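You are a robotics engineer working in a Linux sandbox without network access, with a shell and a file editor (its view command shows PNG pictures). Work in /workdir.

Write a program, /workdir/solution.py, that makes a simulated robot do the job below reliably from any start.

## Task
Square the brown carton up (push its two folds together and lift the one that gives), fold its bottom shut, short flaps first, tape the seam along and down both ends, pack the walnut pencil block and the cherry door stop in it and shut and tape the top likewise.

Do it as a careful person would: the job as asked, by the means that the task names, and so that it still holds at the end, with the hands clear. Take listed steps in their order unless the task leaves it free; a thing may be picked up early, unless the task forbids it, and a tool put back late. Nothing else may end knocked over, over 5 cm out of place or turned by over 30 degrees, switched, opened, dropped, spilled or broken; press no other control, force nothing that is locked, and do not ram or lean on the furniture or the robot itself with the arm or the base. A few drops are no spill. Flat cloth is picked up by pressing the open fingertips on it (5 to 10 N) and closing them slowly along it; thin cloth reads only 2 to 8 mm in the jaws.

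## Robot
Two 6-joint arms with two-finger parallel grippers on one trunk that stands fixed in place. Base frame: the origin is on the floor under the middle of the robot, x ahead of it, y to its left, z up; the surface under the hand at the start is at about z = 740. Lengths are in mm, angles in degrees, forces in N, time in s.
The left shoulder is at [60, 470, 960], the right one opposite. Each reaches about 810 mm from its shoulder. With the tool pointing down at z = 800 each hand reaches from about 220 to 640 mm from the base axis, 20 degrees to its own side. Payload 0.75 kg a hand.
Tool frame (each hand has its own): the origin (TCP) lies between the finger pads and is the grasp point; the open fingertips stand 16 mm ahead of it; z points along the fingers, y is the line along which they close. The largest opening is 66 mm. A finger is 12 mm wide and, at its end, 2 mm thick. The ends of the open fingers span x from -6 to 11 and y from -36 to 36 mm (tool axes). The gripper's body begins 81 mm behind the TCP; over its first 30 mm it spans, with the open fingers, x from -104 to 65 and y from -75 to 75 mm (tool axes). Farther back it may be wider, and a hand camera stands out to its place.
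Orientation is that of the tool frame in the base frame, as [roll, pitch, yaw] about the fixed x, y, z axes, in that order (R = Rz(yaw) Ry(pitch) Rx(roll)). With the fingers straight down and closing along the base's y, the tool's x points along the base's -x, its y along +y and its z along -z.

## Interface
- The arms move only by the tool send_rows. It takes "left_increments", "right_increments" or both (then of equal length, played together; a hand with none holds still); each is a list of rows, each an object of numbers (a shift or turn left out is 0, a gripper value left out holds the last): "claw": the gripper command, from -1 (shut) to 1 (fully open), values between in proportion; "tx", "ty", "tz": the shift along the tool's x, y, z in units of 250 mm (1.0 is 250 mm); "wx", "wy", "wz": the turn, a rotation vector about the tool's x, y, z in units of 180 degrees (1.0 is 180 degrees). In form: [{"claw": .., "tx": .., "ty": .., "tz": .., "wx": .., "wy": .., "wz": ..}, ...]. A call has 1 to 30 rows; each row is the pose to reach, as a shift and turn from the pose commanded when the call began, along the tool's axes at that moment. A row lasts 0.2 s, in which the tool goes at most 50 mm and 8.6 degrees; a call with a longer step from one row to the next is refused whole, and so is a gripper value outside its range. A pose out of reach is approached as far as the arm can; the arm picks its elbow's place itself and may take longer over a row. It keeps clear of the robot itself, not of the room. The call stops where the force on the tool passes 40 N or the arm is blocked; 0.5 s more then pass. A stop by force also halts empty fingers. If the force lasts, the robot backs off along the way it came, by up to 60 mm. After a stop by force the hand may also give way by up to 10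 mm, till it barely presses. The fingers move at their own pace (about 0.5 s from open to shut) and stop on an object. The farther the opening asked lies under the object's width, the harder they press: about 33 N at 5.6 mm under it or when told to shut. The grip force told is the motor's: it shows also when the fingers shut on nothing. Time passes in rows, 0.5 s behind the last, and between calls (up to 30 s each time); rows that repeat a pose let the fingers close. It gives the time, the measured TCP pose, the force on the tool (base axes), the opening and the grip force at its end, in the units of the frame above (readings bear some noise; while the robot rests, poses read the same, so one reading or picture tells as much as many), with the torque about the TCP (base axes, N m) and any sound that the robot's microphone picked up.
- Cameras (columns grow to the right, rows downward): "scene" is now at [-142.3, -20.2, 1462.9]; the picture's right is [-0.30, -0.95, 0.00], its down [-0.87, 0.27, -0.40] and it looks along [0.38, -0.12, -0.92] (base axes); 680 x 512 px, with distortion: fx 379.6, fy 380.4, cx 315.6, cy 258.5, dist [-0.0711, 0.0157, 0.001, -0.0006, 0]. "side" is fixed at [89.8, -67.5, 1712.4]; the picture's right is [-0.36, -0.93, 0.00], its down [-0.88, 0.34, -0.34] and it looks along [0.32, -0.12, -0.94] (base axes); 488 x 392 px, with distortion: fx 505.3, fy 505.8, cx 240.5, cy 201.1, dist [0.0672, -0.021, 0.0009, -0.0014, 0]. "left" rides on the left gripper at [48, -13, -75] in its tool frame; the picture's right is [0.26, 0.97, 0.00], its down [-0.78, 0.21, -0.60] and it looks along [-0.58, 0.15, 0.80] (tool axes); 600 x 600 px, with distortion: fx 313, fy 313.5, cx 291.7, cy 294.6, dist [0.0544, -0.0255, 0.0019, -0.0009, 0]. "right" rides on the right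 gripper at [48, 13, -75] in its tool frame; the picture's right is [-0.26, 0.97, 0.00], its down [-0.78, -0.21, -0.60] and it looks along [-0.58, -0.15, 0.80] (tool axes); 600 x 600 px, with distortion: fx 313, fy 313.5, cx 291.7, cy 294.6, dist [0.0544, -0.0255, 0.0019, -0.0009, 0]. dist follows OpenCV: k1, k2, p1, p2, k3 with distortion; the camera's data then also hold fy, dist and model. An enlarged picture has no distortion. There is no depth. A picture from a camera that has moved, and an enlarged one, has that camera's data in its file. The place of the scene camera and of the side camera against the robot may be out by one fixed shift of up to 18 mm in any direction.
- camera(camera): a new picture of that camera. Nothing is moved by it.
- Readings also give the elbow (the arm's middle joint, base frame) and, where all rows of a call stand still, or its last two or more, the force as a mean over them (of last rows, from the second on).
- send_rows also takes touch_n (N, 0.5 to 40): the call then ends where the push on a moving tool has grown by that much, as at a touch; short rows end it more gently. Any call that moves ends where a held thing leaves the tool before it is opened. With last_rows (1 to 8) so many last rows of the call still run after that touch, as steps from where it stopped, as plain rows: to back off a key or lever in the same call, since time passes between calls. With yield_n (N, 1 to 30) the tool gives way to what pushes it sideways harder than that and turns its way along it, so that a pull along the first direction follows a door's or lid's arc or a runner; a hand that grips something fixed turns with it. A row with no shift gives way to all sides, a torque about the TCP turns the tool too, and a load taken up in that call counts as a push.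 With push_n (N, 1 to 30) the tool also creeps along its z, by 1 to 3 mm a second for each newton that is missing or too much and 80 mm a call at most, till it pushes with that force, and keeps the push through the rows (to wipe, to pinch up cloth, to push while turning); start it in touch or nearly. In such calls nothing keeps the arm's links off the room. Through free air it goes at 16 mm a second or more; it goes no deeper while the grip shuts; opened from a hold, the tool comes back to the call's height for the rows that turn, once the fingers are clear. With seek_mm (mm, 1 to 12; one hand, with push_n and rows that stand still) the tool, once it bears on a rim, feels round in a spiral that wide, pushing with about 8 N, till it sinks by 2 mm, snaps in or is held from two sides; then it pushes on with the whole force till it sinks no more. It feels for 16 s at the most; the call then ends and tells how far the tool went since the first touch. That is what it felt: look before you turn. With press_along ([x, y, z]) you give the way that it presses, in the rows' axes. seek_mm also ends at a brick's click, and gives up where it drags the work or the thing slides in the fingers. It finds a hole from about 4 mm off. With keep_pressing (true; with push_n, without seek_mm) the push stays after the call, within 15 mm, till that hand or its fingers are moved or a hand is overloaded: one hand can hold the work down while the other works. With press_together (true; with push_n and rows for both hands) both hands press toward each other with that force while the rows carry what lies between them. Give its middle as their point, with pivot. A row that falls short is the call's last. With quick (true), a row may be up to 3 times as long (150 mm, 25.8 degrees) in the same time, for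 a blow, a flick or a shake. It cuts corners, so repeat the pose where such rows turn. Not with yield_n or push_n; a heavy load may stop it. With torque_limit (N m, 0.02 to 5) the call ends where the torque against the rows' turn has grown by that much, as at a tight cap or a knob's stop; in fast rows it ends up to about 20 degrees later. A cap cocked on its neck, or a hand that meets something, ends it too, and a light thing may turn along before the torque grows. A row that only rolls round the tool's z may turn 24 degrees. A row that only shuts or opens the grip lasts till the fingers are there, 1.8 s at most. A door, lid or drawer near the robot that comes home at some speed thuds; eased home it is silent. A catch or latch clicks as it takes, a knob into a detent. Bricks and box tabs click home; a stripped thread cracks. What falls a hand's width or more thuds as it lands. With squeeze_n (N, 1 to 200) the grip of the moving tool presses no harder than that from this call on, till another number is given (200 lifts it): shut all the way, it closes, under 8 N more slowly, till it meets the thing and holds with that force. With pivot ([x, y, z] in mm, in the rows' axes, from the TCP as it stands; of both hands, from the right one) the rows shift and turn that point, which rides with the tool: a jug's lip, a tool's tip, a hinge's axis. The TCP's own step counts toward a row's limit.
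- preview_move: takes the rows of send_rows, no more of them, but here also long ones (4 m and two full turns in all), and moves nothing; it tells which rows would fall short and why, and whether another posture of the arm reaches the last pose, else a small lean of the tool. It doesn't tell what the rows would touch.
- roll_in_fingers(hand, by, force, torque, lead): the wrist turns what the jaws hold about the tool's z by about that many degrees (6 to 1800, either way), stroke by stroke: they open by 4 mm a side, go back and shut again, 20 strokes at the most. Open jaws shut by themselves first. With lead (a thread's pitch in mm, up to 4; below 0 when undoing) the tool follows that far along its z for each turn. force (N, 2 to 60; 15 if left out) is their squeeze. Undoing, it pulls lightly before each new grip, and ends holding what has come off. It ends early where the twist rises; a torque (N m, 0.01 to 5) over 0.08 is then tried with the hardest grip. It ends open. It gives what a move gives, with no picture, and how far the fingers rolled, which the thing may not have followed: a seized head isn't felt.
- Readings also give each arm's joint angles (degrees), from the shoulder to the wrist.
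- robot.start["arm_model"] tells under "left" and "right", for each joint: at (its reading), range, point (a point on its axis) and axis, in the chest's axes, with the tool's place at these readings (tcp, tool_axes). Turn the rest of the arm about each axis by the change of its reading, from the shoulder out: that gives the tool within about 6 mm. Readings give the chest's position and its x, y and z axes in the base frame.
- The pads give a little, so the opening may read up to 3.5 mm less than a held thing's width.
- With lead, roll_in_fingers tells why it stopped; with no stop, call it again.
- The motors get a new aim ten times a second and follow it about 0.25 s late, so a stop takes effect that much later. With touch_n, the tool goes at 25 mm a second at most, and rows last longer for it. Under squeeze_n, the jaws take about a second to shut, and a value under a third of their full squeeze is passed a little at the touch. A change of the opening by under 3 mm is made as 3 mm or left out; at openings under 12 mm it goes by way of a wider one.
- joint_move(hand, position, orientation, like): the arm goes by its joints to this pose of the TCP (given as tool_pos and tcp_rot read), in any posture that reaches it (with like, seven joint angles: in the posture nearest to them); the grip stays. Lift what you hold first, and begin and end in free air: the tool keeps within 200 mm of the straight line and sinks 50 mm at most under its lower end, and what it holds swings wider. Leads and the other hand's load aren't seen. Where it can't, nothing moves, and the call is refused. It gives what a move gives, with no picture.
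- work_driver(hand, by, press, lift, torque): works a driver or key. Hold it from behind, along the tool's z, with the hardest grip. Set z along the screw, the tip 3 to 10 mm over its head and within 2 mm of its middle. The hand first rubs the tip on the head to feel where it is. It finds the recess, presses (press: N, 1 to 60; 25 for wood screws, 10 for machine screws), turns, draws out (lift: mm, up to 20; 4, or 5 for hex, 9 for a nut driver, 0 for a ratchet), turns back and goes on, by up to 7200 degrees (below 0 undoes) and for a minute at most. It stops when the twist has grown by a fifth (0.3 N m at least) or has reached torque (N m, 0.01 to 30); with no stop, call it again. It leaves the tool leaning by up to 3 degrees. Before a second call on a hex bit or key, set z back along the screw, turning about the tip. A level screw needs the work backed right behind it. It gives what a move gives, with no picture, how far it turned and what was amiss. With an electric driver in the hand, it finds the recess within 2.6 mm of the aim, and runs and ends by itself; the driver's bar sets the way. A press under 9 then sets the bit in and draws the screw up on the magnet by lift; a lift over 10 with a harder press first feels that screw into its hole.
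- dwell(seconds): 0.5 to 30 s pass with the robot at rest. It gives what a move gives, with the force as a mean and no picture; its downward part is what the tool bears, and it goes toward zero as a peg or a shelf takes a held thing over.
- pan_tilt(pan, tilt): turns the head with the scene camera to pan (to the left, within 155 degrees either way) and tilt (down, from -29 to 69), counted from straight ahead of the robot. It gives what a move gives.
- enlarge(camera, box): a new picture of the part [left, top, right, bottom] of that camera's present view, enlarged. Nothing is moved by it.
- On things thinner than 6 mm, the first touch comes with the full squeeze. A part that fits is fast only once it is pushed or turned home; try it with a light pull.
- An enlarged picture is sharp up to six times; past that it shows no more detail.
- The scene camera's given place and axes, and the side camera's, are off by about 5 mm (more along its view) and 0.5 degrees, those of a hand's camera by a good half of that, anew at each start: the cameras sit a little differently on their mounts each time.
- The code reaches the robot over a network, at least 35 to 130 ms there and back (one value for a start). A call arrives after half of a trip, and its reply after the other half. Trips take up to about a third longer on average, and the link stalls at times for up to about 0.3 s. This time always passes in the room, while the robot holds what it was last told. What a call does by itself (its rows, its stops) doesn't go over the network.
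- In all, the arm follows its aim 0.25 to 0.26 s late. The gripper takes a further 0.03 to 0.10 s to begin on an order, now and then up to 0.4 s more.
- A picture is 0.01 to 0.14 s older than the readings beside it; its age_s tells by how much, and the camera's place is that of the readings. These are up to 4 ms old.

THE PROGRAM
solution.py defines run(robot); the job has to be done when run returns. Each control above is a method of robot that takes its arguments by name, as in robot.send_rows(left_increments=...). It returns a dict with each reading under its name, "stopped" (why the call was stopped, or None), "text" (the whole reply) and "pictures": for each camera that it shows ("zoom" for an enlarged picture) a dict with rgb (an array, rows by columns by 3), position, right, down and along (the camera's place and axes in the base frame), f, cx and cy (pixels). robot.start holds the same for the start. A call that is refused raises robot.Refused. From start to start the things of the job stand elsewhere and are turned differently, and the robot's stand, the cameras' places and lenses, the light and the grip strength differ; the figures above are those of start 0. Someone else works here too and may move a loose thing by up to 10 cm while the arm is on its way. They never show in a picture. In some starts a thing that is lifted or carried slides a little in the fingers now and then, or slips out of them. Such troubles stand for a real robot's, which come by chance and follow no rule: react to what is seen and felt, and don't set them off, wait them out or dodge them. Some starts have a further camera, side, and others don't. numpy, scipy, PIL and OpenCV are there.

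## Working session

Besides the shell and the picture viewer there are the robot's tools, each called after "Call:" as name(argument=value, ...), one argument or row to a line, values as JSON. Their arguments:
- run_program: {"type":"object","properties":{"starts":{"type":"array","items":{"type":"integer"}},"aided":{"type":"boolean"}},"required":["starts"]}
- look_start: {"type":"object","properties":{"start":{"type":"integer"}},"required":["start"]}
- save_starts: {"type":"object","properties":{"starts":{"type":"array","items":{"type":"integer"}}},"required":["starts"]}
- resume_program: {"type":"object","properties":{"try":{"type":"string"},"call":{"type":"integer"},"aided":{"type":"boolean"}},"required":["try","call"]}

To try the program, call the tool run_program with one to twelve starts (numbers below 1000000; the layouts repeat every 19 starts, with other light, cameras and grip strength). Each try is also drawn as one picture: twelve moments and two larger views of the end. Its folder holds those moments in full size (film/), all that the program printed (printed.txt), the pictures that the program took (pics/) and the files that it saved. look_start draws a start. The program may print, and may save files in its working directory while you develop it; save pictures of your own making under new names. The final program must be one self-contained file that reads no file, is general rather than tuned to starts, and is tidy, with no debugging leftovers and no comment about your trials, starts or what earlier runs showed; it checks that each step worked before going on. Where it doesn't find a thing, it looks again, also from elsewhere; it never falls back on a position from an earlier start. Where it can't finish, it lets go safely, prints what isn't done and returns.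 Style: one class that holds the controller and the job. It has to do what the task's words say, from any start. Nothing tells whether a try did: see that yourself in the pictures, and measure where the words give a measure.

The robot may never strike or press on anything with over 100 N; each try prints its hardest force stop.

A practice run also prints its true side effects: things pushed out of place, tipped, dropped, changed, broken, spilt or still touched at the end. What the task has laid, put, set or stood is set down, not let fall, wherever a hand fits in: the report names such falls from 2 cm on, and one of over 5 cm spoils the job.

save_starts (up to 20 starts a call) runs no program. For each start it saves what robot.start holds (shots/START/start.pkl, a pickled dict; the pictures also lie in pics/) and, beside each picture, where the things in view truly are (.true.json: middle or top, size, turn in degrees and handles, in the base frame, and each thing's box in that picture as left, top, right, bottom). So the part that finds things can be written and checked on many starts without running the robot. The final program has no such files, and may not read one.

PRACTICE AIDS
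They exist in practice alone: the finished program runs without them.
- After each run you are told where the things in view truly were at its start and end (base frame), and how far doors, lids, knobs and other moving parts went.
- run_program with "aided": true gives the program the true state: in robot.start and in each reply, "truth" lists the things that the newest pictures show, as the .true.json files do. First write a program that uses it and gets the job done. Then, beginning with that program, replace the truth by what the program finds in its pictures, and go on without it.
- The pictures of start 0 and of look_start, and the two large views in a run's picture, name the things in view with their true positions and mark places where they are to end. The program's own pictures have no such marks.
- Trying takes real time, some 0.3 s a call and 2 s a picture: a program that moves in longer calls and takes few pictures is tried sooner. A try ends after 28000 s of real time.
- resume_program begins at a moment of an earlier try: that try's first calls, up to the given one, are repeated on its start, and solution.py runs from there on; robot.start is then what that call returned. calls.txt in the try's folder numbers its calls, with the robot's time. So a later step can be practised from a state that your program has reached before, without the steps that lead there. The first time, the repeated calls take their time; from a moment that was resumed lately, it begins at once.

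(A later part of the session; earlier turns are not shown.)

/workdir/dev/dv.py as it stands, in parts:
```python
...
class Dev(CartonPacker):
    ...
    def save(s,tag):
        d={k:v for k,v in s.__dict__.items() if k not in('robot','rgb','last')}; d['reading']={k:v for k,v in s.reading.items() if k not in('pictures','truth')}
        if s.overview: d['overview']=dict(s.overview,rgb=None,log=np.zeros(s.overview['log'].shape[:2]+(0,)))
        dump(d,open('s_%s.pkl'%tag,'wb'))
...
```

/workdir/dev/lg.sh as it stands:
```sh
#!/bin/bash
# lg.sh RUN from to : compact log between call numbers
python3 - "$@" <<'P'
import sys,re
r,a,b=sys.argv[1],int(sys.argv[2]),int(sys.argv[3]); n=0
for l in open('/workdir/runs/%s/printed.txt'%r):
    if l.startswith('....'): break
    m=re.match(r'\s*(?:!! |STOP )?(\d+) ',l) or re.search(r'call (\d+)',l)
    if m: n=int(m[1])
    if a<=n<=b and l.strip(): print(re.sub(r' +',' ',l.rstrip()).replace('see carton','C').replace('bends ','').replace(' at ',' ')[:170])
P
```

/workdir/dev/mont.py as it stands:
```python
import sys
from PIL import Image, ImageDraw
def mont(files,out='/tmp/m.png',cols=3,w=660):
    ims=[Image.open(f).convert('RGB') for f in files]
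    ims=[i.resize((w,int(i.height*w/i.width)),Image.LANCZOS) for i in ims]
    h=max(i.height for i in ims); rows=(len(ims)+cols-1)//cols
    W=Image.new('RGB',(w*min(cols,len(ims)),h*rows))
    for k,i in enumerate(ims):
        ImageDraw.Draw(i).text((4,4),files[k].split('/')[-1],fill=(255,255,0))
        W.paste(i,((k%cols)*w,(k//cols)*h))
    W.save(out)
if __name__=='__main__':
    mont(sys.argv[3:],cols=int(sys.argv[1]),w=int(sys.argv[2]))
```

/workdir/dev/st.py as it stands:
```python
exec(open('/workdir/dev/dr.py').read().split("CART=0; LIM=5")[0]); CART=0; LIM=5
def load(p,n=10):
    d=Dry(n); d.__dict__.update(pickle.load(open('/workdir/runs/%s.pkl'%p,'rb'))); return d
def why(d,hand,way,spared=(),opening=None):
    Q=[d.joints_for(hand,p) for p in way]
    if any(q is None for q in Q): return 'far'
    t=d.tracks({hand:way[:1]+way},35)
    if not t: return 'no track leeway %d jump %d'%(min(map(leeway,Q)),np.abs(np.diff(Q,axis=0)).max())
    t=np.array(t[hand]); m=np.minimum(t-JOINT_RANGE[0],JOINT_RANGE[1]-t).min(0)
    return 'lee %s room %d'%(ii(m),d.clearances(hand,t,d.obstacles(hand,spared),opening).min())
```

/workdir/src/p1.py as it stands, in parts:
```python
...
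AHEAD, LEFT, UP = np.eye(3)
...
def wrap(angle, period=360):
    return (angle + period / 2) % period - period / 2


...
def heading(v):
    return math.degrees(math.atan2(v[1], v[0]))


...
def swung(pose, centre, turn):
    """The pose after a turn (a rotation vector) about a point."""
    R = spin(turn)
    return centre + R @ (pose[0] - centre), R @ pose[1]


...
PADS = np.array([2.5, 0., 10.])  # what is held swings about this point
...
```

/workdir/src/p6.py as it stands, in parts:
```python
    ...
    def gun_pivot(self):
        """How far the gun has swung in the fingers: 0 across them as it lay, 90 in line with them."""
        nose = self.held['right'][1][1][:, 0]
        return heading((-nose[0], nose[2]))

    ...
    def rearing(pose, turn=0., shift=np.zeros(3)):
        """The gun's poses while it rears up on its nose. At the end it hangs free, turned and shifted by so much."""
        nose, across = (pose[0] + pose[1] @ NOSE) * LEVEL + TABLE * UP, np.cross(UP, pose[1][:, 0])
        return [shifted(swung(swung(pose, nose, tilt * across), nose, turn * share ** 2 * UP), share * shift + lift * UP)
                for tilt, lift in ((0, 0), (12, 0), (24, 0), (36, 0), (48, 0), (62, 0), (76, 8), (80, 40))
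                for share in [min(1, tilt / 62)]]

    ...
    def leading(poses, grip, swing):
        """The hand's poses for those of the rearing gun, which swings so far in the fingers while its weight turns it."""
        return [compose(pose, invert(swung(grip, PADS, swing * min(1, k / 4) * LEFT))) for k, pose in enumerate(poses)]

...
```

View /tmp/m.png

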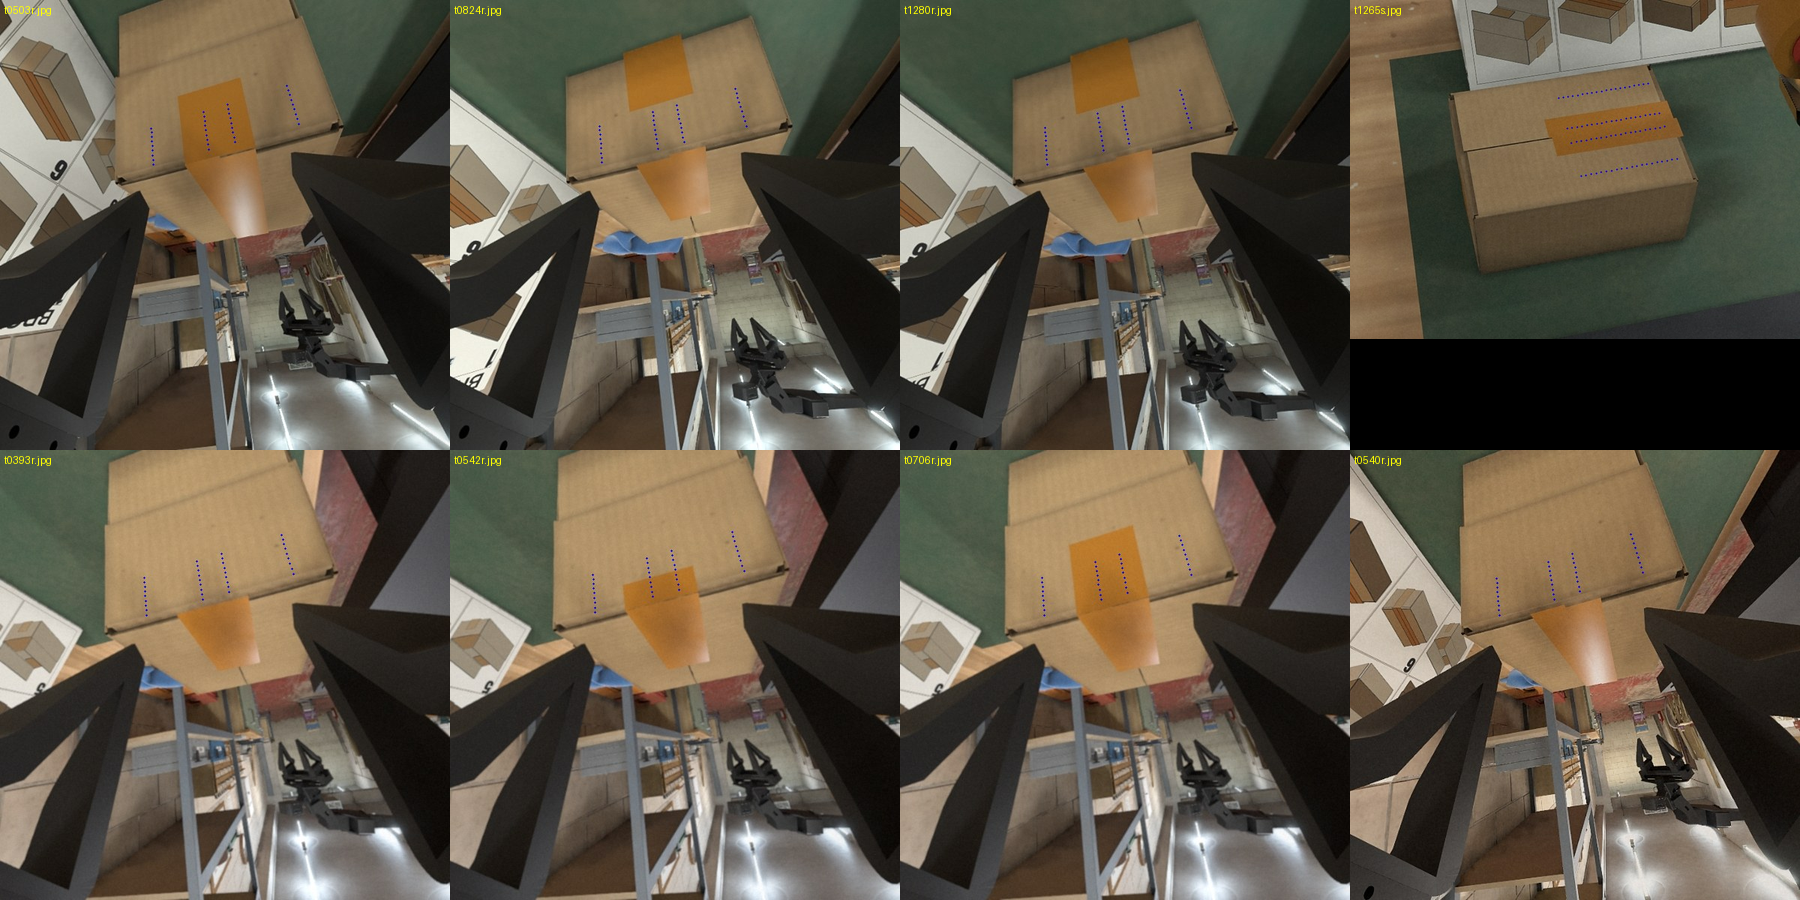

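```bash
cd /workdir; dev/lg.sh 097_start131 300 400 | cut -c1-150 | head -34; echo; grep -n "door stop\|pencil\|^!!" runs/097_start136/printed.txt | sed 's/  */ /g' | cut -c1-130 | head -30; echo; grep -n "door stop\|pencil\|^!!" runs/097_start135/printed.txt | sed 's/  */ /g'| cut -c1-130 | head -28; echo; grep "gun\|^!!\|held" runs/097_start142/printed.txt | sed 's/  */ /g'| cut -c1-150 | head -16; ls runs/097_start131/fail* runs/097_start136/fail* runs/097_start135/fail* runs/097_start142/fail*
```

```text
== 7_3 take_gun call 303 t 720 cpu 66
 304 see tape gun 0.69 [442,-495,768] yaw -15
 308 see tape gun 0.74 [442,-495,768] yaw -15 err [-4,6,-1] 0 tilt 0/0
STOP 313 stopped in row 21 (right hand): the held thing left the tool; the commanded pose is now the measured one
!! 314 7_3 the tape gun has slipped out of the hand take_gun:1672 move:2101 move:779 [89,86,87,90,90,1,5,0,0]
== 7_0 fold_near_flap call 319 t 758 cpu 68
 320 C 0.79 [389,-143,866] yaw -93 [89,51,54,84,87,2,1,1,0] true [89,53,53,88,88,1,2,0,0] err [-6,5,0] [-5,5,0]
== 7_1 fold_far_flap call 320 t 758 cpu 70
 321 C 0.80 [389,-143,866] yaw -93 [89,51,54,81,87,2,1,1,0] true [89,?,?,88,88,?,?,0,0] err [-6,5,0] [-5,5,0]
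== 7_2 shut_long_flaps call 321 t 758 cpu 73
 322 C 0.79 [389,-143,866] yaw -93 [89,45,54,81,87,2,1,1,0] true [89,?,?,88,88,?,?,0,0] err [-6,5,0] [-6,5,0]
 330 C 0.69 [391,-143,866] yaw -92 [89,51,84,76,86,1,1,1,0] true [89,53,90,90,90,0,3,0,0] err [-8,5,0] [-6,5,0]
== 7_3 take_gun call 338 t 797 cpu 77
 339 see tape gun 0.17 FAIL [467,-496,767] yaw -17
 340 search tape gun 0.76 [458,-506,767] yaw -30
 341 see tape gun 0.69 [455,-505,768] yaw -30
 344 see tape gun 0.80 [456,-505,767] yaw -30 err [-3,6,-2] 0 tilt 0/0
 350 held 0.63 [590,-584,921] yaw -31 err [2,8,2] 0 tilt 78/78 in tool [-7,17,101] [1,-93,0] pivot 87 across -4 dip 78 roller [589,-642,783]
== 7_4 tape_half call 350 t 823 cpu 80
 351 C 0.73 [391,-143,866] yaw -92 [89,90,88,88,84,1,1,1,0] true [89,90,90,90,90,0,3,0,0] err [-6,5,0] [-5,4,0]
 356 held 0.67 [389,-135,1113] yaw 81 err [-6,6,-1] -1 tilt 88/89 in tool [-5,17,102] [1,-94,1] pivot 85 across 0 dip 69 roller [392,-134,963]
 359 heard: rip
 360 heard: rip, rip, rip
 367 heard: rip
 369 held 0.65 [372,-388,970] yaw 85 err [-3,4,-2] 0 tilt 88/88 in tool [-4,6,105] [5,-94,-4] pivot 85 across 0 dip 11 roller [383,-261,894]
 370 heard: rip
 372 heard: snap
 373 heard: thud
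STOP 373 stopped in row 16 (right hand): the held thing left the tool; the commanded pose is now the measured one
!! 374 7_4 the tape gun has slipped out of the hand tape_half:1781 tear_off:1749 move:2101 [89,90,90,90,90,1,2,0,0]
== 7_0 fold_near_flap call 379 t 890 cpu 88
 380 C 0.62 [392,-128,866] yaw -91 [89,90,88,88,84,1,1,1,0] true [89,90,90,90,90,?,?,0,0] err [-6,4,0] [-4,5,0]
 381 tape scene True [47,54,48,55,-1,1,0,1]
 382 C 0.67 [392,-128,866] yaw -91 [88,90,90,90,90,1,1,1,0] true [89,?,?,90,90,?,?,0,0] err [-6,4,0] [-4,4,0]

8: 13 search pencil block 0.90 at [451,131,758] yaw 57 err [7,-12,-1] 0 tilt 0/0
9: 14 see pencil block 0.91 at [450,130,759] yaw 57 err [6,-13,0] 0 tilt 0/0
10: 15 search door stop 0.82 at [327,128,757] yaw -93 err [9,-13,0] 0 tilt 0/0
11: 16 see door stop 0.84 at [326,128,757] yaw -93 err [8,-13,0] 0 tilt 0/0
22: 50 see pencil block 0.88 at [445,134,759] yaw 57 err [1,-9,0] 0 tilt 0/0
23: 51 see door stop 0.80 at [321,132,757] yaw -93 err [3,-9,0] 0 tilt 0/0
131: 500 see door stop 0.78 at [321,133,757] yaw -93 err [3,-8,0] 0 tilt 0/0
132: 503 see door stop 0.79 at [321,133,757] yaw -93 err [3,-8,0] 0 tilt 0/0
133: 518 see door stop 0.96 at [286,42,757] yaw 7 err [2,-7,0] 0 tilt 0/0
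134: 525 see door stop 0.00 FAIL at [286,42,757] yaw 7 err [-72,28,0] 0 tilt 0/0
135: 526 see door stop 0.02 FAIL at [286,38,757] yaw 7 err [-72,24,0] 0 tilt 0/0
136:!! 527 12_0 the door stop is no longer where it was pack:1929 pick:1596 still_there:1059 [89,90,90,90,90,1,0,0,0]
139: 534 see door stop 0.04 FAIL at [287,35,757] yaw 6 err [-71,21,0] 0 tilt 0/0
140: 535 search door stop 0.78 at [361,9,758] yaw 6 err [3,-5,1] 0 tilt 0/0
141: 536 see door stop 0.91 at [360,8,757] yaw 6 err [2,-6,0] 0 tilt 0/0
142: 541 see door stop 0.90 at [361,8,757] yaw 6 err [3,-6,0] 0 tilt 0/0
143: 550 see door stop 0.00 FAIL at [305,103,757] yaw 6 err [-53,89,0] 0 tilt 0/0
144: 551 search door stop 0.78 at [361,9,758] yaw 7 err [3,-5,1] 0 tilt 0/0
145: 552 see door stop 0.91 at [360,8,757] yaw 6 err [2,-6,0] 0 tilt 0/0
146: 556 see door stop 0.89 at [361,8,757] yaw 6 err [3,-6,0] 0 tilt 0/0
147: 565 see door stop 0.00 FAIL at [305,103,757] yaw 6 err [-53,89,0] 0 tilt 0/0
148: 566 search door stop 0.78 at [361,9,758] yaw 7 err [3,-5,1] 0 tilt 0/0
149: 567 see door stop 0.91 at [360,8,757] yaw 6 err [2,-6,0] 0 tilt 0/0
150: 573 see door stop 0.90 at [361,8,757] yaw 6 err [3,-6,0] 0 tilt 0/0
151: 582 see door stop 0.00 FAIL at [305,103,757] yaw 6 err [-53,89,0] 0 tilt 0/0
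152: 583 search door stop 0.78 at [361,9,758] yaw 7 err [3,-5,1] 0 tilt 0/0
153: 584 see door stop 0.91 at [360,8,757] yaw 6 err [2,-6,0] 0 tilt 0/0
154: 590 see door stop 0.90 at [361,8,757] yaw 6 err [3,-6,0] 0 tilt 0/0
155:!! 599 12_0 the door stop does not come within reach pack:1928 [89,?,?,?,?,?,?,0,0]
158: 603 see door stop 0.00 FAIL at [305,103,757] yaw 6 err [-53,89,0] 0 tilt 0/0

8: 13 search pencil block 0.89 at [474,262,759] yaw 134 err [-1,6,0] -1 tilt 0/0
9: 14 see pencil block 0.83 at [472,261,759] yaw 135 err [-3,5,0] 0 tilt 0/0
10: 15 search door stop 0.81 at [292,243,758] yaw 173 err [-6,4,1] 0 tilt 0/0
11: 16 see door stop 0.91 at [293,242,757] yaw 173 err [-5,3,0] 0 tilt 0/0
22: 51 see pencil block 0.93 at [483,252,759] yaw 135 err [8,-4,0] 0 tilt 0/0
23: 52 see door stop 0.95 at [304,234,757] yaw 173 err [6,-5,0] 0 tilt 0/0
40: 146 see pencil block 0.93 at [481,252,759] yaw 135 err [6,-4,0] 0 tilt 0/0
41: 147 see door stop 0.93 at [303,234,757] yaw 173 err [5,-5,0] 0 tilt 0/0
139: 513 see door stop 0.94 at [303,234,757] yaw 173 err [5,-5,0] 0 tilt 0/0
140: 515 see door stop 0.95 at [303,234,757] yaw 173 err [5,-5,0] 0 tilt 0/0
141: 529 see door stop 0.92 at [288,57,757] yaw 33 err [4,-5,0] 0 tilt 0/0
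142: 535 see door stop 0.83 at [288,57,757] yaw 33 err [4,-5,0] 0 tilt 0/0
146: 551 search door stop 0.93 at [396,-114,765] yaw 177 err [5,-6,1] -2 tilt 2/10
148: 555 see pencil block 0.93 at [481,252,759] yaw 135 err [6,-4,0] 0 tilt 0/0
149: 560 see pencil block 0.92 at [481,252,759] yaw 135 err [6,-4,0] 0 tilt 0/0
150: 576 see pencil block 0.95 at [269,40,759] yaw 175 err [3,-5,0] 0 tilt 0/0
151: 581 see pencil block 0.38 FAIL at [269,40,759] yaw 175 err [3,-5,0] 0 tilt 0/0
152: 582 see pencil block 0.13 FAIL at [269,42,759] yaw 176 err [3,-3,0] 0 tilt 0/0
153:!! 583 12_0 the pencil block is no longer where it was pack:1929 pick:1596 still_there:1059 [88,90,90,90,90,1,-1,0,-1]
156: 590 see pencil block 0.95 at [269,40,759] yaw 175 err [3,-5,0] 0 tilt 0/0
157: 596 see pencil block 0.33 FAIL at [269,40,759] yaw 175 err [3,-5,0] 0 tilt 0/0
158: 597 see pencil block 0.12 FAIL at [269,42,759] yaw 176 err [3,-3,0] 0 tilt 0/0
159:!! 598 12_0 the pencil block is no longer where it was pack:1929 pick:1596 still_there:1059 [88,90,90,90,90,1,-1,0,-1]
162: 605 see pencil block 0.94 at [269,40,759] yaw 175 err [3,-5,0] 0 tilt 0/0
163: 611 see pencil block 0.34 FAIL at [269,40,759] yaw 175 err [3,-5,0] 0 tilt 0/0
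164: 612 see pencil block 0.19 FAIL at [268,42,759] yaw 176 err [2,-3,0] 0 tilt 0/0
165:!! 613 12_0 the pencil block is no longer where it was pack:1929 pick:1596 still_there:1059 [88,90,90,90,90,1,-1,0,-1]
168: 620 see pencil block 0.94 at [269,40,759] yaw 175 err [3,-5,0] 0 tilt 0/0

 10 search tape gun 0.64 at [536,-431,766] yaw 19 err [-6,-4,-3] 0 tilt 0/0
 11 see tape gun 0.57 at [534,-432,768] yaw 19 err [-8,-5,-1] 0 tilt 0/0
 47 see tape gun 0.60 at [541,-432,768] yaw 19 err [-1,-5,-1] 0 tilt 0/0
STOP 163 stopped in row 5 (right hand): the held thing left the tool; the commanded pose is now the measured one
STOP 170 stopped in row 9 (right hand): the held thing left the tool; the commanded pose is now the measured one
== 7_3 take_gun call 301 t 704 cpu 60
 302 see tape gun 0.62 at [541,-432,768] yaw 19 err [-1,-5,-1] 0 tilt 0/0
 307 see tape gun 0.57 at [541,-432,768] yaw 19 err [-1,-5,-1] 0 tilt 0/0
 313 held 0.73 at [626,-464,924] yaw 21 err [0,-2,0] 2 tilt 79/79 in tool [-4,18,100] [0,-91,1] pivot 88 across -3 dip 79 roller [665,-502,785]
 321 held 0.70 at [390,-140,1110] yaw 85 err [2,-1,-5] 1 tilt 90/89 in tool [-4,17,105] [0,-91,1] pivot 88 across -4 dip 69 roller [390,-138,960]
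 338 held 0.66 at [363,-389,970] yaw 82 err [-2,-3,0] -1 tilt 88/88 in tool [0,7,103] [6,-92,-5] pivot 88 across 0 dip 12 roller [380,-263,891]
== 8_0 return_gun call 348 t 810 cpu 84
 350 held 0.64 at [364,-384,1040] yaw 79 err [-2,-2,-2] -1 tilt 88/89 in tool [-1,7,105] [5,-92,-4] pivot 88 across 0 dip 71 roller [368,-387,890]
!! 351 8_0 the tape gun's place is out of reach return_gun:1698 put_away:1956 put_gun_back:1687 [89,90,90,90,90,?,?,0,0]
 355 held 0.64 at [363,-387,1039] yaw 77 err [-2,-2,-3] -1 tilt 87/88 in tool [-1,7,105] [5,-92,-4] pivot 88 across 0 dip 71 roller [369,-390,890]
While backing off: the tape gun's place is out of reach
runs/097_start131/fail0314.jpg
runs/097_start131/fail0374.jpg
runs/097_start131/fail0410.jpg
runs/097_start131/fail0445.jpg
runs/097_start131/fail0481.jpg
runs/097_start131/fail0516.jpg
runs/097_start135/fail0583.jpg
runs/097_start135/fail0598.jpg
runs/097_start135/fail0613.jpg
runs/097_start135/fail0628.jpg
runs/097_start135/fail0644.jpg
runs/097_start135/fail0659.jpg
runs/097_start136/fail0527.jpg
runs/097_start136/fail0599.jpg
runs/097_start136/fail0665.jpg
runs/097_start136/fail0734.jpg
runs/097_start136/fail0803.jpg
runs/097_start136/fail0872.jpg
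runs/097_start142/fail0351.jpg
runs/097_start142/fail0360.jpg
runs/097_start142/fail0369.jpg
runs/097_start142/fail0378.jpg
runs/097_start142/fail0387.jpg
runs/097_start142/fail0396.jpg
```

```bash
cd /workdir; R=runs/097_start; python3 - <<'P'
from PIL import Image
for f,b in (('131/fail0410',(330,130,580,320)),('136/fail0599',(130,130,380,320))):
    Image.open('/workdir/runs/097_start%s.jpg'%f).crop(b).resize((750,570),Image.BICUBIC).save('/tmp/c%s.jpg'%f[:3])
P
python3 dev/mont.py 3 560 /tmp/c131.jpg /tmp/c136.jpg ${R}136/v0541s.jpg ${R}135/v0581s.jpg ${R}135/v0582r.jpg ${R}135/v0576s.jpg; sed -n 140,370p src/p2.py
```

```text
def grounded(thing):
    """The thing as it rests on the table, on the side that is nearest to being down."""
    rests = GUN_RESTS if thing['name'] == 'tape gun' else np.vstack([np.eye(3), -np.eye(3)])
    upright = max(rests @ thing['pose'][1].T, key=lambda way: way[2])
    thing = dict(thing, pose=swung(thing['pose'], middle_of(thing), np.degrees(np.cross(upright, UP))))
    return dict(thing, pose=shifted(thing['pose'], (TABLE - np.vstack(corners_of(thing))[:, 2].min()) * UP))


def mouth(carton):
    """The standing carton's upper flaps by side: each one's place in bends, its hinge's middle and outward normal."""
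    first, poses, flaps = 8 if carton['pose'][1][2, 1] > 0 else 4, part_poses(carton), {}
    for k in range(4):
        normal = poses[k][1][:, 2]
        side = ('far' if normal[0] > 0 else 'near') if k < 2 else ('left' if normal[1] > 0 else 'right')
        flaps[side] = dict(index=first + k - 3, hinge=poses[first + k][0], out=normal, angle=carton['bends'][first + k - 3])
    return flaps


def on_flap(flap, angle, reach, off=0.):
    """For a flap folded in by an angle: a point so far from its hinge and off its outer face, the way from
    the hinge to its edge, and its outer face's normal."""
    edgeward, normal = cos(angle) * UP - sin(angle) * flap['out'], cos(angle) * flap['out'] + sin(angle) * UP
    return flap['hinge'] + reach * edgeward + (CARD / 2 + off) * normal, edgeward, normal


def boxes_of(thing):
    """The room that a thing takes up."""
    if thing['name'] == 'leaflet':
        return placed(thing['pose'], [(np.zeros(3), spin(60 * AHEAD), np.array([210., 153., 4.]))])
    return [placed(pose, [body['box']])[0] for pose, body in zip(part_poses(thing), SHAPES[thing['name']])]


def colours_of(thing):
    return [thing.get('colour', body['colour']) for body in SHAPES[thing['name']]]


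def corners_of(thing):
    return [body['corners'] @ R.T + p for (p, R), body in zip(part_poses(thing), SHAPES[thing['name']])]


# ---------------------------------------------------------------- fitting shapes to pictures


def log_colours(rgb):
    """Brightness, red over green and green over blue, as logarithms: the ratios hardly change with the light.
    Where the red is overexposed, it is guessed from the rest."""
    smooth = cv2.GaussianBlur(rgb.astype(np.float32), (0, 0), .8)
    r, g, b = np.log(smooth + 6).transpose(2, 0, 1)
    excess = r - g - .55 * (g - b)
    return np.dstack([(r + g + b) / 3, r - g + ramp(smooth[..., 0], 240, 254) * np.maximum(1.5 * excess, -excess), g - b])


def project(lens, camera, points):
    """Pixel places of points; the camera is a pose whose axes are right, down and along the view."""
    fx, fy, cx, cy, k1, k2, p1, p2 = lens
    Q = (points - camera[0]) @ camera[1]
    depth = np.maximum(Q[..., 2], 1.)
    x, y = Q[..., 0] / depth, Q[..., 1] / depth
    r = np.minimum(x * x + y * y, 2.2)
    k = 1 + k1 * r + k2 * r * r
    return np.stack([fx * (x * k + 2 * p1 * x * y + p2 * (r + 2 * x * x)) + cx,
                     fy * (y * k + p1 * (r + 2 * y * y) + 2 * p2 * x * y) + cy], -1)


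def sample(image, pixels, border=cv2.BORDER_REPLICATE):
    pixels = pixels.astype(np.float32)
    return cv2.remap(image, pixels[..., 0], pixels[..., 1], cv2.INTER_LINEAR, borderMode=border)


def hidden(points, eye, normals, offsets):
    """Which points a convex body, given by its face planes, hides from the eye."""
    out, slope = points @ normals.T + offsets, (eye - points) @ normals.T
    slope[np.abs(slope) < 1e-9] = 1e-9
    at = -out / slope
    return np.maximum(np.where(slope < 0, at, 0).max(1), 2 / norm(eye - points)) < np.where(slope > 0, at, 1).min(1)


def shadowed(points, eye, boxes):
    """Which points lie behind any of the boxes."""
    behind = np.zeros(len(points), bool)
    for middle, R, half in boxes:
        if (np.abs((eye - middle) @ R) > half).any():
            normals = np.vstack([R.T, -R.T])
            behind |= hidden(points, eye, normals, -normals @ middle - np.tile(half, 2))
    return behind


def in_place(poses, bodies, points):
    positions, axes = (np.array(v)[bodies] for v in zip(*poses))
    return np.einsum('nij,nj->ni', axes, points) + positions


def outline(thing, eye, screens):
    """The points of a thing's edges that show from the eye: their bodies, and places and tangents in those."""
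    shape, poses, found = SHAPES[thing['name']], part_poses(thing), []
    for k, (body, (p, R)) in enumerate(zip(shape, poses)):
        facing = (body['planes'] @ np.r_[R.T @ (eye - p), 1] > 0)[body['faces']]
        keep = (facing[:, 0] != facing[:, 1]) | (facing[:, 0] & body['crease'])
        if thing['name'] == 'carton':  # a crease that is hardly bent doesn't show
            straight, y = np.abs(thing['bends'][1:]) < 15, body['points'][:, 1]
            keep &= ~((np.abs(y) > HINGE[k > 1] - .1) & straight[k + 4 * (y > 0)] if k < 4 else (y < .1) & straight[k - 4])
        found.append((np.full(keep.sum(), k), body['points'][keep], body['tangents'][keep]))
    bodies, points, tangents = (np.concatenate(v) for v in zip(*found))
    places = in_place(poses, bodies, points)
    seen = ~shadowed(places, eye, screens)
    for k, (body, (p, R)) in enumerate(zip(shape, poses)):
        normals = body['planes'][:, :3] @ R.T
        seen &= (bodies == k) | ~hidden(places, eye, normals, body['planes'][:, 3] - normals @ p + .2 * (len(shape) < 12) - .2)
    return bodies[seen], points[seen], tangents[seen]


def probe(view, model, x, spread):
    """Where a picture should show edges, their outward normals, and how they move with each unknown."""
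    thing, camera = model(x, view)
    shape, poses, lens = SHAPES[thing['name']], part_poses(thing), view['lens']
    bodies, points, tangents = outline(thing, camera[0], view['screens'])
    places = in_place(poses, bodies, points)
    pixels, depth = project(lens, camera, places), (places - camera[0]) @ camera[1][:, 2]
    along, scale = project(lens, camera, in_place(poses, bodies, points + tangents)) - pixels, lens[0] / np.maximum(depth, 1)
    ok = ((pixels > 3) & (pixels < np.array(view['log'].shape[1::-1]) - 4)).all(1) & (depth > 25) & (norm(along) > .25 * scale)
    if ok.sum() < 4:
        return None
    bodies, points, pixels, along = bodies[ok], points[ok], pixels[ok], along[ok] / norm(along[ok])[:, None]
    middles = np.array([body['corners'].mean(0) for body in shape])[bodies]
    inward = project(lens, camera, in_place(poses, bodies, points + .05 * (middles - points))) - pixels
    normals = along @ [[0, 1], [-1, 0]]
    normals *= np.where((inward * normals).sum(1) > 0, -1, 1)[:, None]
    slopes = []
    for column in spread.T:
        other, moved = model(x + .02 * column, view)
        slopes.append(((project(lens, moved, in_place(part_poses(other), bodies, points)) - pixels) * normals).sum(1) / .02)
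    return dict(log=view['log'], pixels=pixels, normals=normals, along=along, slopes=np.array(slopes).T, scale=scale[ok],
                colours=np.array(colours_of(thing))[bodies])


def edge_profile(p, reach):
    """Contrast along each probe's normal, and how well the colour on its inner side suits the body."""
    across = p['pixels'][:, None] + p['normals'][:, None] * np.arange(-reach - 4, reach + 5.)[:, None]
    strip = sum(sample(p['log'], across + k * p['along'][:, None]) for k in (-4, -2, 0, 2, 4)) / 5
    contrast = norm((strip[:, 5:-3] - strip[:, 3:-5]) * [.5, 1.2, .7])
    inner, suits = (strip[:, :-8] + strip[:, 1:-7]) / 2, np.zeros_like(contrast)
    for colour in set(p['colours']):
        suits[p['colours'] == colour] = colour(inner[p['colours'] == colour])
    strength = contrast ** 2 / (contrast ** 2 + .03 ** 2) * suits * (contrast >= maximum_filter1d(contrast, 3, axis=1))
    return contrast, strength


def narrow(probes, mean, cov, rng, rounds=8, count=900):
    """Narrow a cloud of guesses down to those whose edges lie on edges of the pictures."""
    root = np.linalg.cholesky(cov)
    slopes = np.vstack([p['slopes'] for p in probes]) @ root
    sizes, modes = np.linalg.eigh(slopes.T @ slopes / len(slopes))
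    felt = sizes >= min(.05, sizes[-1])
    slopes, basis, rest = slopes @ modes[:, felt], root @ modes[:, felt], root @ modes[:, ~felt]
    reach = int(np.clip(3 * norm(slopes).max(), 8, 110))
    strength = np.vstack([edge_profile(p, reach)[1] for p in probes])
    blurred = np.array([np.minimum(gaussian_filter1d(strength, w, axis=1, mode='constant') * w * 2.5,
                                   maximum_filter1d(strength, 4 * w + 1, axis=1)) for w in (1, 2, 4, 8, 16, 32)], np.float32)
    rows, centre, cloud = np.arange(len(slopes)), np.zeros(felt.sum()), np.eye(felt.sum())
    for _ in range(rounds):
        root = np.linalg.cholesky(cloud)
        table = blurred[np.clip(np.round(np.log2(.4 * norm(slopes @ root) + 1e-6)), 0, 5).astype(int), rows].ravel()
        guesses = centre + rng.standard_normal((count, len(centre))) @ root.T
        index = np.clip(np.rint(guesses @ slopes.T).astype(int) + reach, 0, 2 * reach) + rows * (2 * reach + 1)
        score = min(.25, 60 / len(rows)) * table[index].sum(1) - .5 * ((guesses @ basis.T + mean) ** 2).sum(1)
        best = guesses[np.argsort(-score)[:count // 12]]
        centre, cloud = best.mean(0), .75 * np.cov(best.T).reshape(cloud.shape) + .25 * cloud
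    return basis @ centre, 3 * basis @ cloud @ basis.T + rest @ rest.T + .004 * np.eye(len(mean))


def polish(probes, mean, width):
    """One least-squares step onto the nearest edges. Also gives the covariance and how well each point hit."""
    reach, found = int(3 * width + 2), []
    for p in probes:
        contrast, strength = edge_profile(p, reach)
        a, b, c = contrast[:, :-2], contrast[:, 1:-1], contrast[:, 2:]
        at = np.arange(1 - reach, reach) + np.clip(.5 * (a - c) / np.minimum(a - 2 * b + c, -1e-6), -.5, .5)
        merit = strength[:, 1:-1] * np.exp(-.5 * (at / (width * np.maximum(1, p['scale'] / 1.5))[:, None]) ** 2)
        best = np.arange(len(merit)), merit.argmax(1)
        found.append((at[best], merit[best], np.hypot(.7, .9 * p['scale'])))
    offsets, hits, noise = (np.concatenate(v) for v in zip(*found))
    slopes, weights = np.vstack([p['slopes'] for p in probes]), hits * (hits > .1) / noise ** 2 / 4
    cov = np.linalg.inv(slopes.T @ (slopes * weights[:, None]) + np.eye(len(mean)))
    return cov @ (slopes.T @ (weights * offsets) - mean), cov, hits


def fit(views, model, start, spread, sweeps=2):
    """Fit unknowns to pictures. model(x, view) gives a thing and the camera; the prior is start + spread @ noise.
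    The result's match is the share of the expected edge points that were found."""
    spread = spread[:, spread.any(0)]
    rng, z, cov = np.random.default_rng(0), np.zeros(spread.shape[1]), np.eye(spread.shape[1])
    for width in [0] * sweeps + [2.5, 1.8, 1.5, 1.5]:
        probes = [p for p in (probe(view, model, start + spread @ z, spread) for view in views) if p]
        if not probes:
            return dict(x=start, cov=spread @ spread.T, match=0., hits=0.)
        if width:
            step, cov, hits = polish(probes, z, width)
        else:
            step, cov = narrow(probes, z, cov, rng)
        z = z + step
    return dict(x=start + spread @ z, cov=spread @ cov @ spread.T, match=hits.sum() / max(len(hits), 25), hits=hits.sum())


def likely_places(view, camera, thing, reach, turns, count=8, cell=4.):
    """Copies of a thing, shifted over the table and turned, whose silhouette has its colours and stands out."""
    middle, eye, pad = middle_of(thing), camera[0], 380
    cells = np.array([np.arange(-r - pad, r + pad + 1, cell) for r in reach], object)
    grid = np.stack(np.meshgrid(*cells, [0], indexing='ij'), -1)[:, :, 0].astype(float) + middle
    picture = sample(view['log'], project(view['lens'], camera, grid), cv2.BORDER_CONSTANT)
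    colours, size, found = colours_of(thing), int(2 * pad / cell) + 1, []
    maps = {colour: colour(picture).astype(np.float32) for colour in set(colours)}
    for turn in turns:
        guess, masks = dict(thing, pose=swung(thing['pose'], middle, turn * UP)), np.zeros((size, size), np.uint8)
        for k, corners in sorted(enumerate(corners_of(guess)), key=lambda body: body[1][:, 2].max()):
            flat = eye + (corners - eye) * ((middle[2] - eye[2]) / (corners[:, 2:] - eye[2]))
            cv2.fillConvexPoly(masks, cv2.convexHull(np.rint((flat - middle + pad)[:, 1::-1] / cell).astype(np.int32)), k + 1)
        ring = (cv2.dilate(masks, np.ones((11, 11))) > 0) & (cv2.dilate(masks, np.ones((3, 3))) == 0)
        score = 0
        for colour, image in maps.items():
            inside = np.isin(masks, [k + 1 for k, own in enumerate(colours) if own is colour])
            kernel = inside / (masks > 0).sum() - ring / ring.sum() * inside.sum() / (masks > 0).sum()
            score = score + cv2.matchTemplate(image, kernel.astype(np.float32), cv2.TM_CCORR)
        for i, j in np.argwhere(score == cv2.dilate(score, np.ones((15, 15)))):
            found.append((score[i, j], turn, np.array([i * cell - reach[0], j * cell - reach[1], 0])))
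    chosen = []
    for score, turn, shift in sorted(found, key=lambda f: -f[0])[:200]:
        if all(norm(shift - s) > 25 or abs(wrap(turn - t)) > 25 for t, s in chosen):
            chosen.append((turn, shift))
    return [dict(thing, pose=shifted(swung(thing['pose'], middle, turn * UP), shift)) for turn, shift in chosen[:count]]
```

View /tmp/m.png

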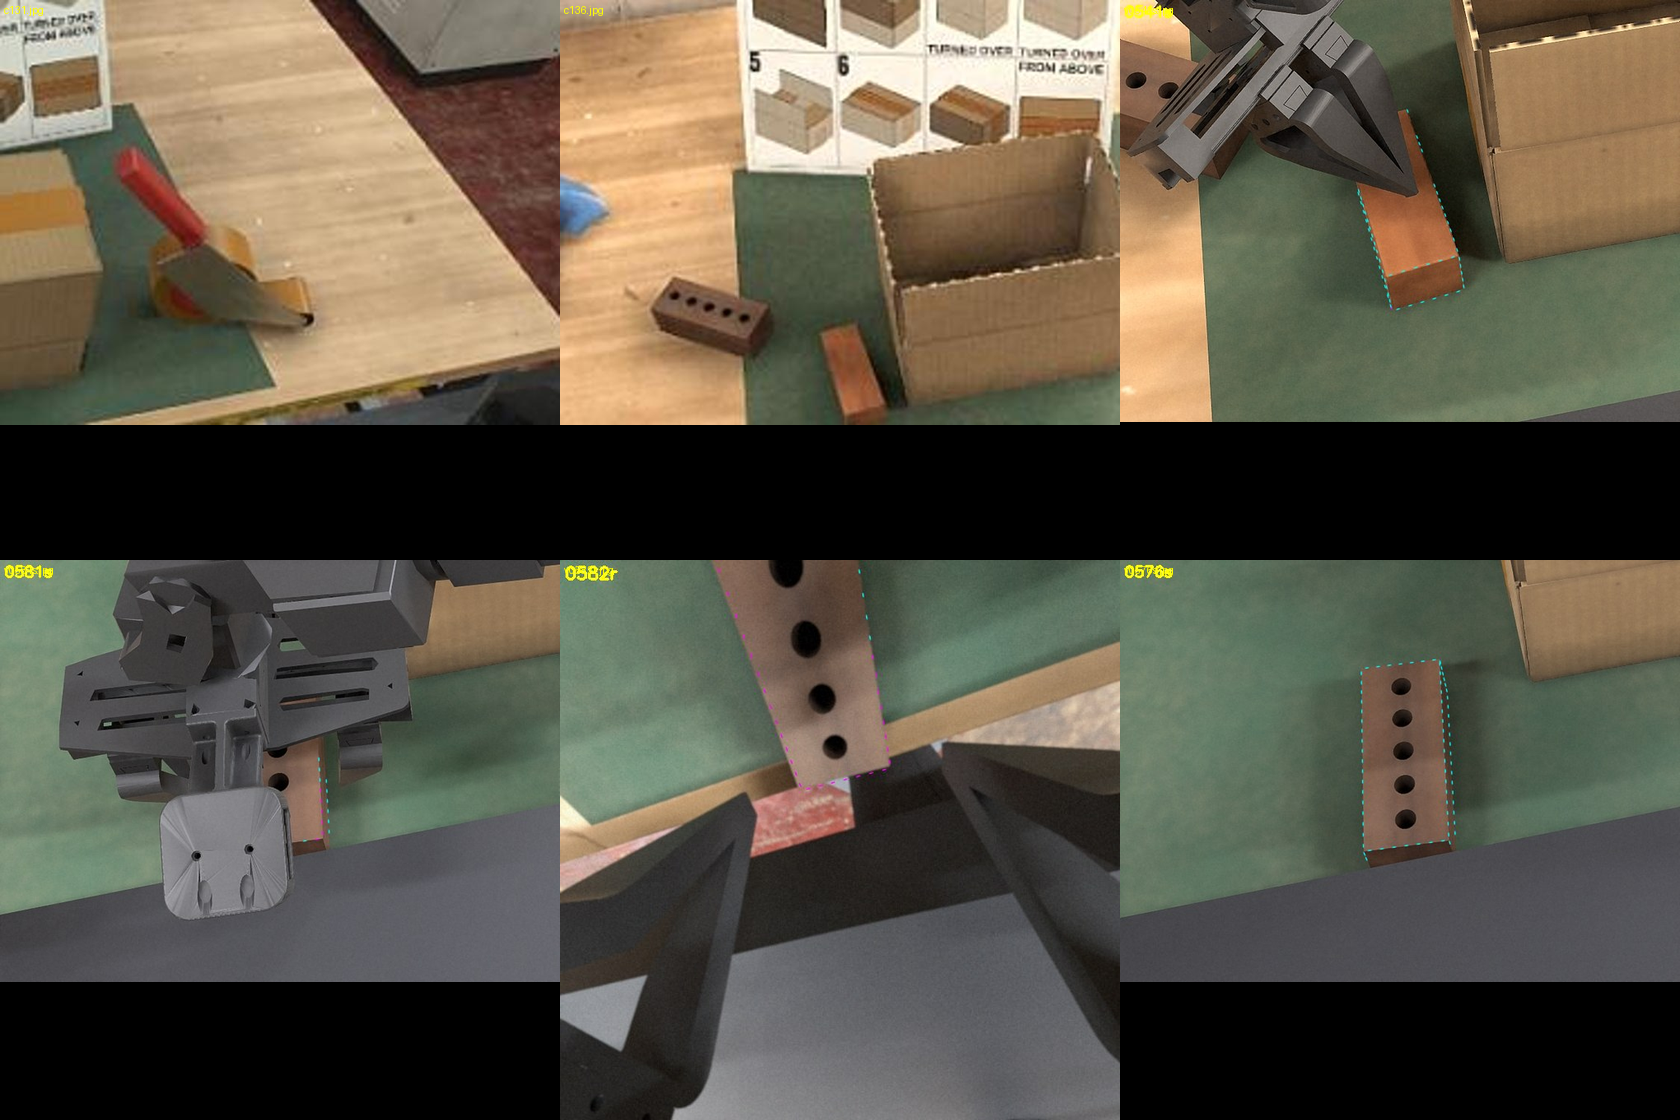

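```bash
cd /workdir; cp -r src /tmp/src_bak_097; cat /tmp/ed.py; grep -n "still_there\|self.see(" src/*.py | cut -c1-150; sed -n 1,221p src/p1.py | grep -n "^def \|^[A-Z_, ]* = " | cut -c1-140; grep -n "def distance" -A16 src/p1.py; grep -n "def touching" -A8 src/p1.py;  grep -n "def tip_at" -A6 src/p1.py; grep -n "def pointing" -A8 src/p1.py
python3 - <<'P'
exec(open('/workdir/dev/st.py').read())
d=load('097_start142/s_8_0',9); s=d
swing = wrap(s.gun_pivot() - 180 * (s.held['right'][1][1][1, 1] < 0))
print(swing, s.gun_home[0], heading(s.gun_home[1][:,0]), s.things['leaflet']['pose'][0])
for less in (0,15,30):
  grip = swung(s.held['right'][1], PADS, -(swing-less) * LEFT)
  for turn in (0,-11,-21):
    for sh in ((0,0,0),(-50,0,0),(-30,-40,0),(-60,-80,0)):
      way=s.leading(s.rearing(swung(s.gun_home, s.gun_home[0], turn * UP), 0, np.array(sh)), grip, swing-less)[::-1]
      print(less,turn,sh,why(d,'right',way,('table',)))
P
```

```text
def sub(f,a,b):
    f='/workdir/src/'+f+'.py'; s=open(f).read(); assert s.count(a)==1,(f,a,s.count(a)); open(f,'w').write(s.replace(a,b))
def cut(f,a,b,new):
    f='/workdir/src/'+f+'.py'; s=open(f).read(); i=s.index(a); j=s.index(b,i) if b else len(s); open(f,'w').write(s[:i]+new+s[j:])
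src/p4.py:111:            if known and self.see(name, **slack):
src/p4.py:118:            if name in self.things and self.see(name, **slack):
src/p4.py:129:    def still_there(self, name, tolerance=5., cameras=('scene',), **slack):
src/p4.py:132:        seen = any(self.see(name, (camera,), **slack) for camera in cameras)
src/p4.py:157:            self.still_there('carton', 4.)
src/p5.py:79:        self.still_there('carton', 8)
src/p5.py:113:        self.still_there('carton', 4)
src/p5.py:131:            if self.see('carton', folds=8.) and self.things['carton']['bends'][0] > 6:
src/p5.py:171:        self.still_there('carton')
src/p5.py:231:        self.still_there('carton')
src/p5.py:270:            self.still_there('carton', 8)
src/p5.py:310:        self.still_there('carton')
src/p5.py:315:        if not self.see('carton', resting=False, lift=10., tilt=3.) or middle_of(self.things['carton'])[2] < middle[2] + 8:
src/p6.py:30:            self.still_there('carton')
src/p6.py:54:            self.still_there('carton', flaps=10.)
src/p6.py:80:        self.still_there('carton', flaps=10.)
src/p6.py:169:        self.still_there(name, 7., ('scene', hand))
src/p7.py:70:        self.still_there(name)
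src/p7.py:99:        self.still_there('carton')
22:AHEAD, LEFT, UP = np.eye(3)
23:LEVEL = np.array([1., 1., 0.])
24:TABLE = 740.
27:def sin(angle):
31:def cos(angle):
35:def wrap(angle, period=360):
39:def norm(v):
43:def unit(v):
47:def ramp(value, zero, one):
51:def spin(vector):
56:def turn_of(R):
61:def heading(v):
65:def toward(bearing):
69:def frame(z, x):
76:def pointing(bearing, dip, roll=0):
82:def compose(a, b):
86:def invert(pose):
90:def shifted(pose, offset):
94:def swung(pose, centre, turn):
96:    R = spin(turn)
100:def between(a, b, t):
104:def block(x, y, z):
110:def placed(pose, boxes):
114:def skin(boxes, step=18):
123:def distance(clouds, boxes, limit=60.):
138:HANDS = ('left', 'right')
139:SHOULDER = {'left': np.array([60., 470., 960.]), 'right': np.array([60., -470., 960.])}
140:JOINT_SIGNS = {'left': np.array([-1., 1, 1, -1, 1, -1]), 'right': np.ones(6)}
141:JOINT_RANGE = np.array([[-175., -104, 24, -175, 4, -175], [175., 70, 178, 175, 126, 175]])
142:JOINT_STIFFNESS = np.array([95., 400, 200, 40, 90, 25])  # N m per radian
143:JOINT_LAG = np.array([[.13, 1.45, .35, .25, .2, .15], [-.13, -.35, -.45, -.25, -.2, -.25]])  # falling, rising
144:UPPER_ARM, FOREARM, WRIST = np.array([60., 0., 300.]), 300., 200.
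145:FLANGE = np.array([[0., 0, 1], [0, 1, 0], [-1, 0, 0]])
146:FULL_OPENING = 66.
147:PADS = np.array([2.5, 0., 10.])  # what is held swings about this point
148:BASE_PLATE = block((-300, 185), (-800, 800), (780, 833))
149:ARM_FEET = [block((-20, 135), (y - 75, y + 75), (833, 1000)) for y in (470, -470)]
150:TABLE_TOP = block((150, 1200), (-1200, 1200), (TABLE - 200, TABLE))
152:ERROR_SIZES = np.array(([1, 1, 1, 3, 3, 3] + [6] * 3 + [3] * 3 + [.4] * 3) * 2 + [11] * 3 + [.5] * 3)
153:ERRORS_OF = {'left': slice(0, 15), 'right': slice(15, 30), 'scene': slice(30, 36)}
156:def forward(hand, joints):
170:def inverse(hand, pose):
181:    M = (spin(arm[0] * UP) @ spin((arm[1] + arm[2] - 90) * LEFT)).T @ pose[1] @ FLANGE.T
186:def leeway(joints):
191:def hand_boxes(hand, opening):
203:def hand_skin(hand, opening):
207:def limb_boxes(points, axes):
213:def tip_at(point, R, across=2.5, sideways=0.):
218:def touching(point, normal, R):
123:def distance(clouds, boxes, limit=60.):
124-    """For each cloud of points, its distance to the nearest box, up to a limit; below zero if it is in one."""
125-    clouds = np.asarray(clouds)
126-    least, low, high = np.full(len(clouds), limit), clouds.min(1), clouds.max(1)
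127-    for middle, R, half in boxes:
128-        extent = np.abs(R) @ half + limit
129-        near = ((low < middle + extent) & (high > middle - extent)).all(1)
130-        if near.any():
131-            out = np.abs((clouds[near] - middle) @ R) - half
132-            least[near] = np.minimum(least[near], (norm(np.maximum(out, 0)) + np.minimum(out.max(-1), 0)).min(1))
133-    return least
134-
135-
136-# ---------------------------------------------------------------- the robot's build
137-
138-HANDS = ('left', 'right')
139-SHOULDER = {'left': np.array([60., 470., 960.]), 'right': np.array([60., -470., 960.])}
218:def touching(point, normal, R):
219-    """The tool pose that has the fingertips' foremost edge at a point of a face."""
220-    return tip_at(point, R, -6 if R[:, 0] @ normal > 0 else 11)
221-
213:def tip_at(point, R, across=2.5, sideways=0.):
214-    """The tool pose that has the fingertips at a point; across picks a place on their width, -6 to 11."""
215-    return point - R @ [across, sideways, 16], R
216-
217-
218-def touching(point, normal, R):
219-    """The tool pose that has the fingertips' foremost edge at a point of a face."""
76:def pointing(bearing, dip, roll=0):
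77-    """Tool axes with the fingers toward a bearing and below the level; at roll 0 the jaws are level."""
78-    ahead = toward(bearing)
79-    return frame(cos(dip) * ahead - sin(dip) * UP, -sin(dip) * ahead - cos(dip) * UP) @ spin(roll * UP)
80-
81-
82-def compose(a, b):
83-    return a[0] + a[1] @ b[0], a[1] @ b[1]
84-
88.03072832690214 [ 541.  -431.6  767.7] 19.29989266595542 [781.  -83.4 872. ]
0 0 (0, 0, 0) far
0 0 (-50, 0, 0) far
0 0 (-30, -40, 0) far
0 0 (-60, -80, 0) far
0 -11 (0, 0, 0) far
0 -11 (-50, 0, 0) far
0 -11 (-30, -40, 0) far
0 -11 (-60, -80, 0) far
0 -21 (0, 0, 0) far
0 -21 (-50, 0, 0) far
0 -21 (-30, -40, 0) far
0 -21 (-60, -80, 0) far
15 0 (0, 0, 0) far
15 0 (-50, 0, 0) far
15 0 (-30, -40, 0) far
15 0 (-60, -80, 0) far
15 -11 (0, 0, 0) far
15 -11 (-50, 0, 0) far
15 -11 (-30, -40, 0) far
15 -11 (-60, -80, 0) far
15 -21 (0, 0, 0) far
15 -21 (-50, 0, 0) far
15 -21 (-30, -40, 0) far
15 -21 (-60, -80, 0) far
30 0 (0, 0, 0) far
30 0 (-50, 0, 0) far
30 0 (-30, -40, 0) far
30 0 (-60, -80, 0) far
30 -11 (0, 0, 0) far
30 -11 (-50, 0, 0) far
30 -11 (-30, -40, 0) far
30 -11 (-60, -80, 0) far
30 -21 (0, 0, 0) far
30 -21 (-50, 0, 0) far
30 -21 (-30, -40, 0) far
30 -21 (-60, -80, 0) far
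```

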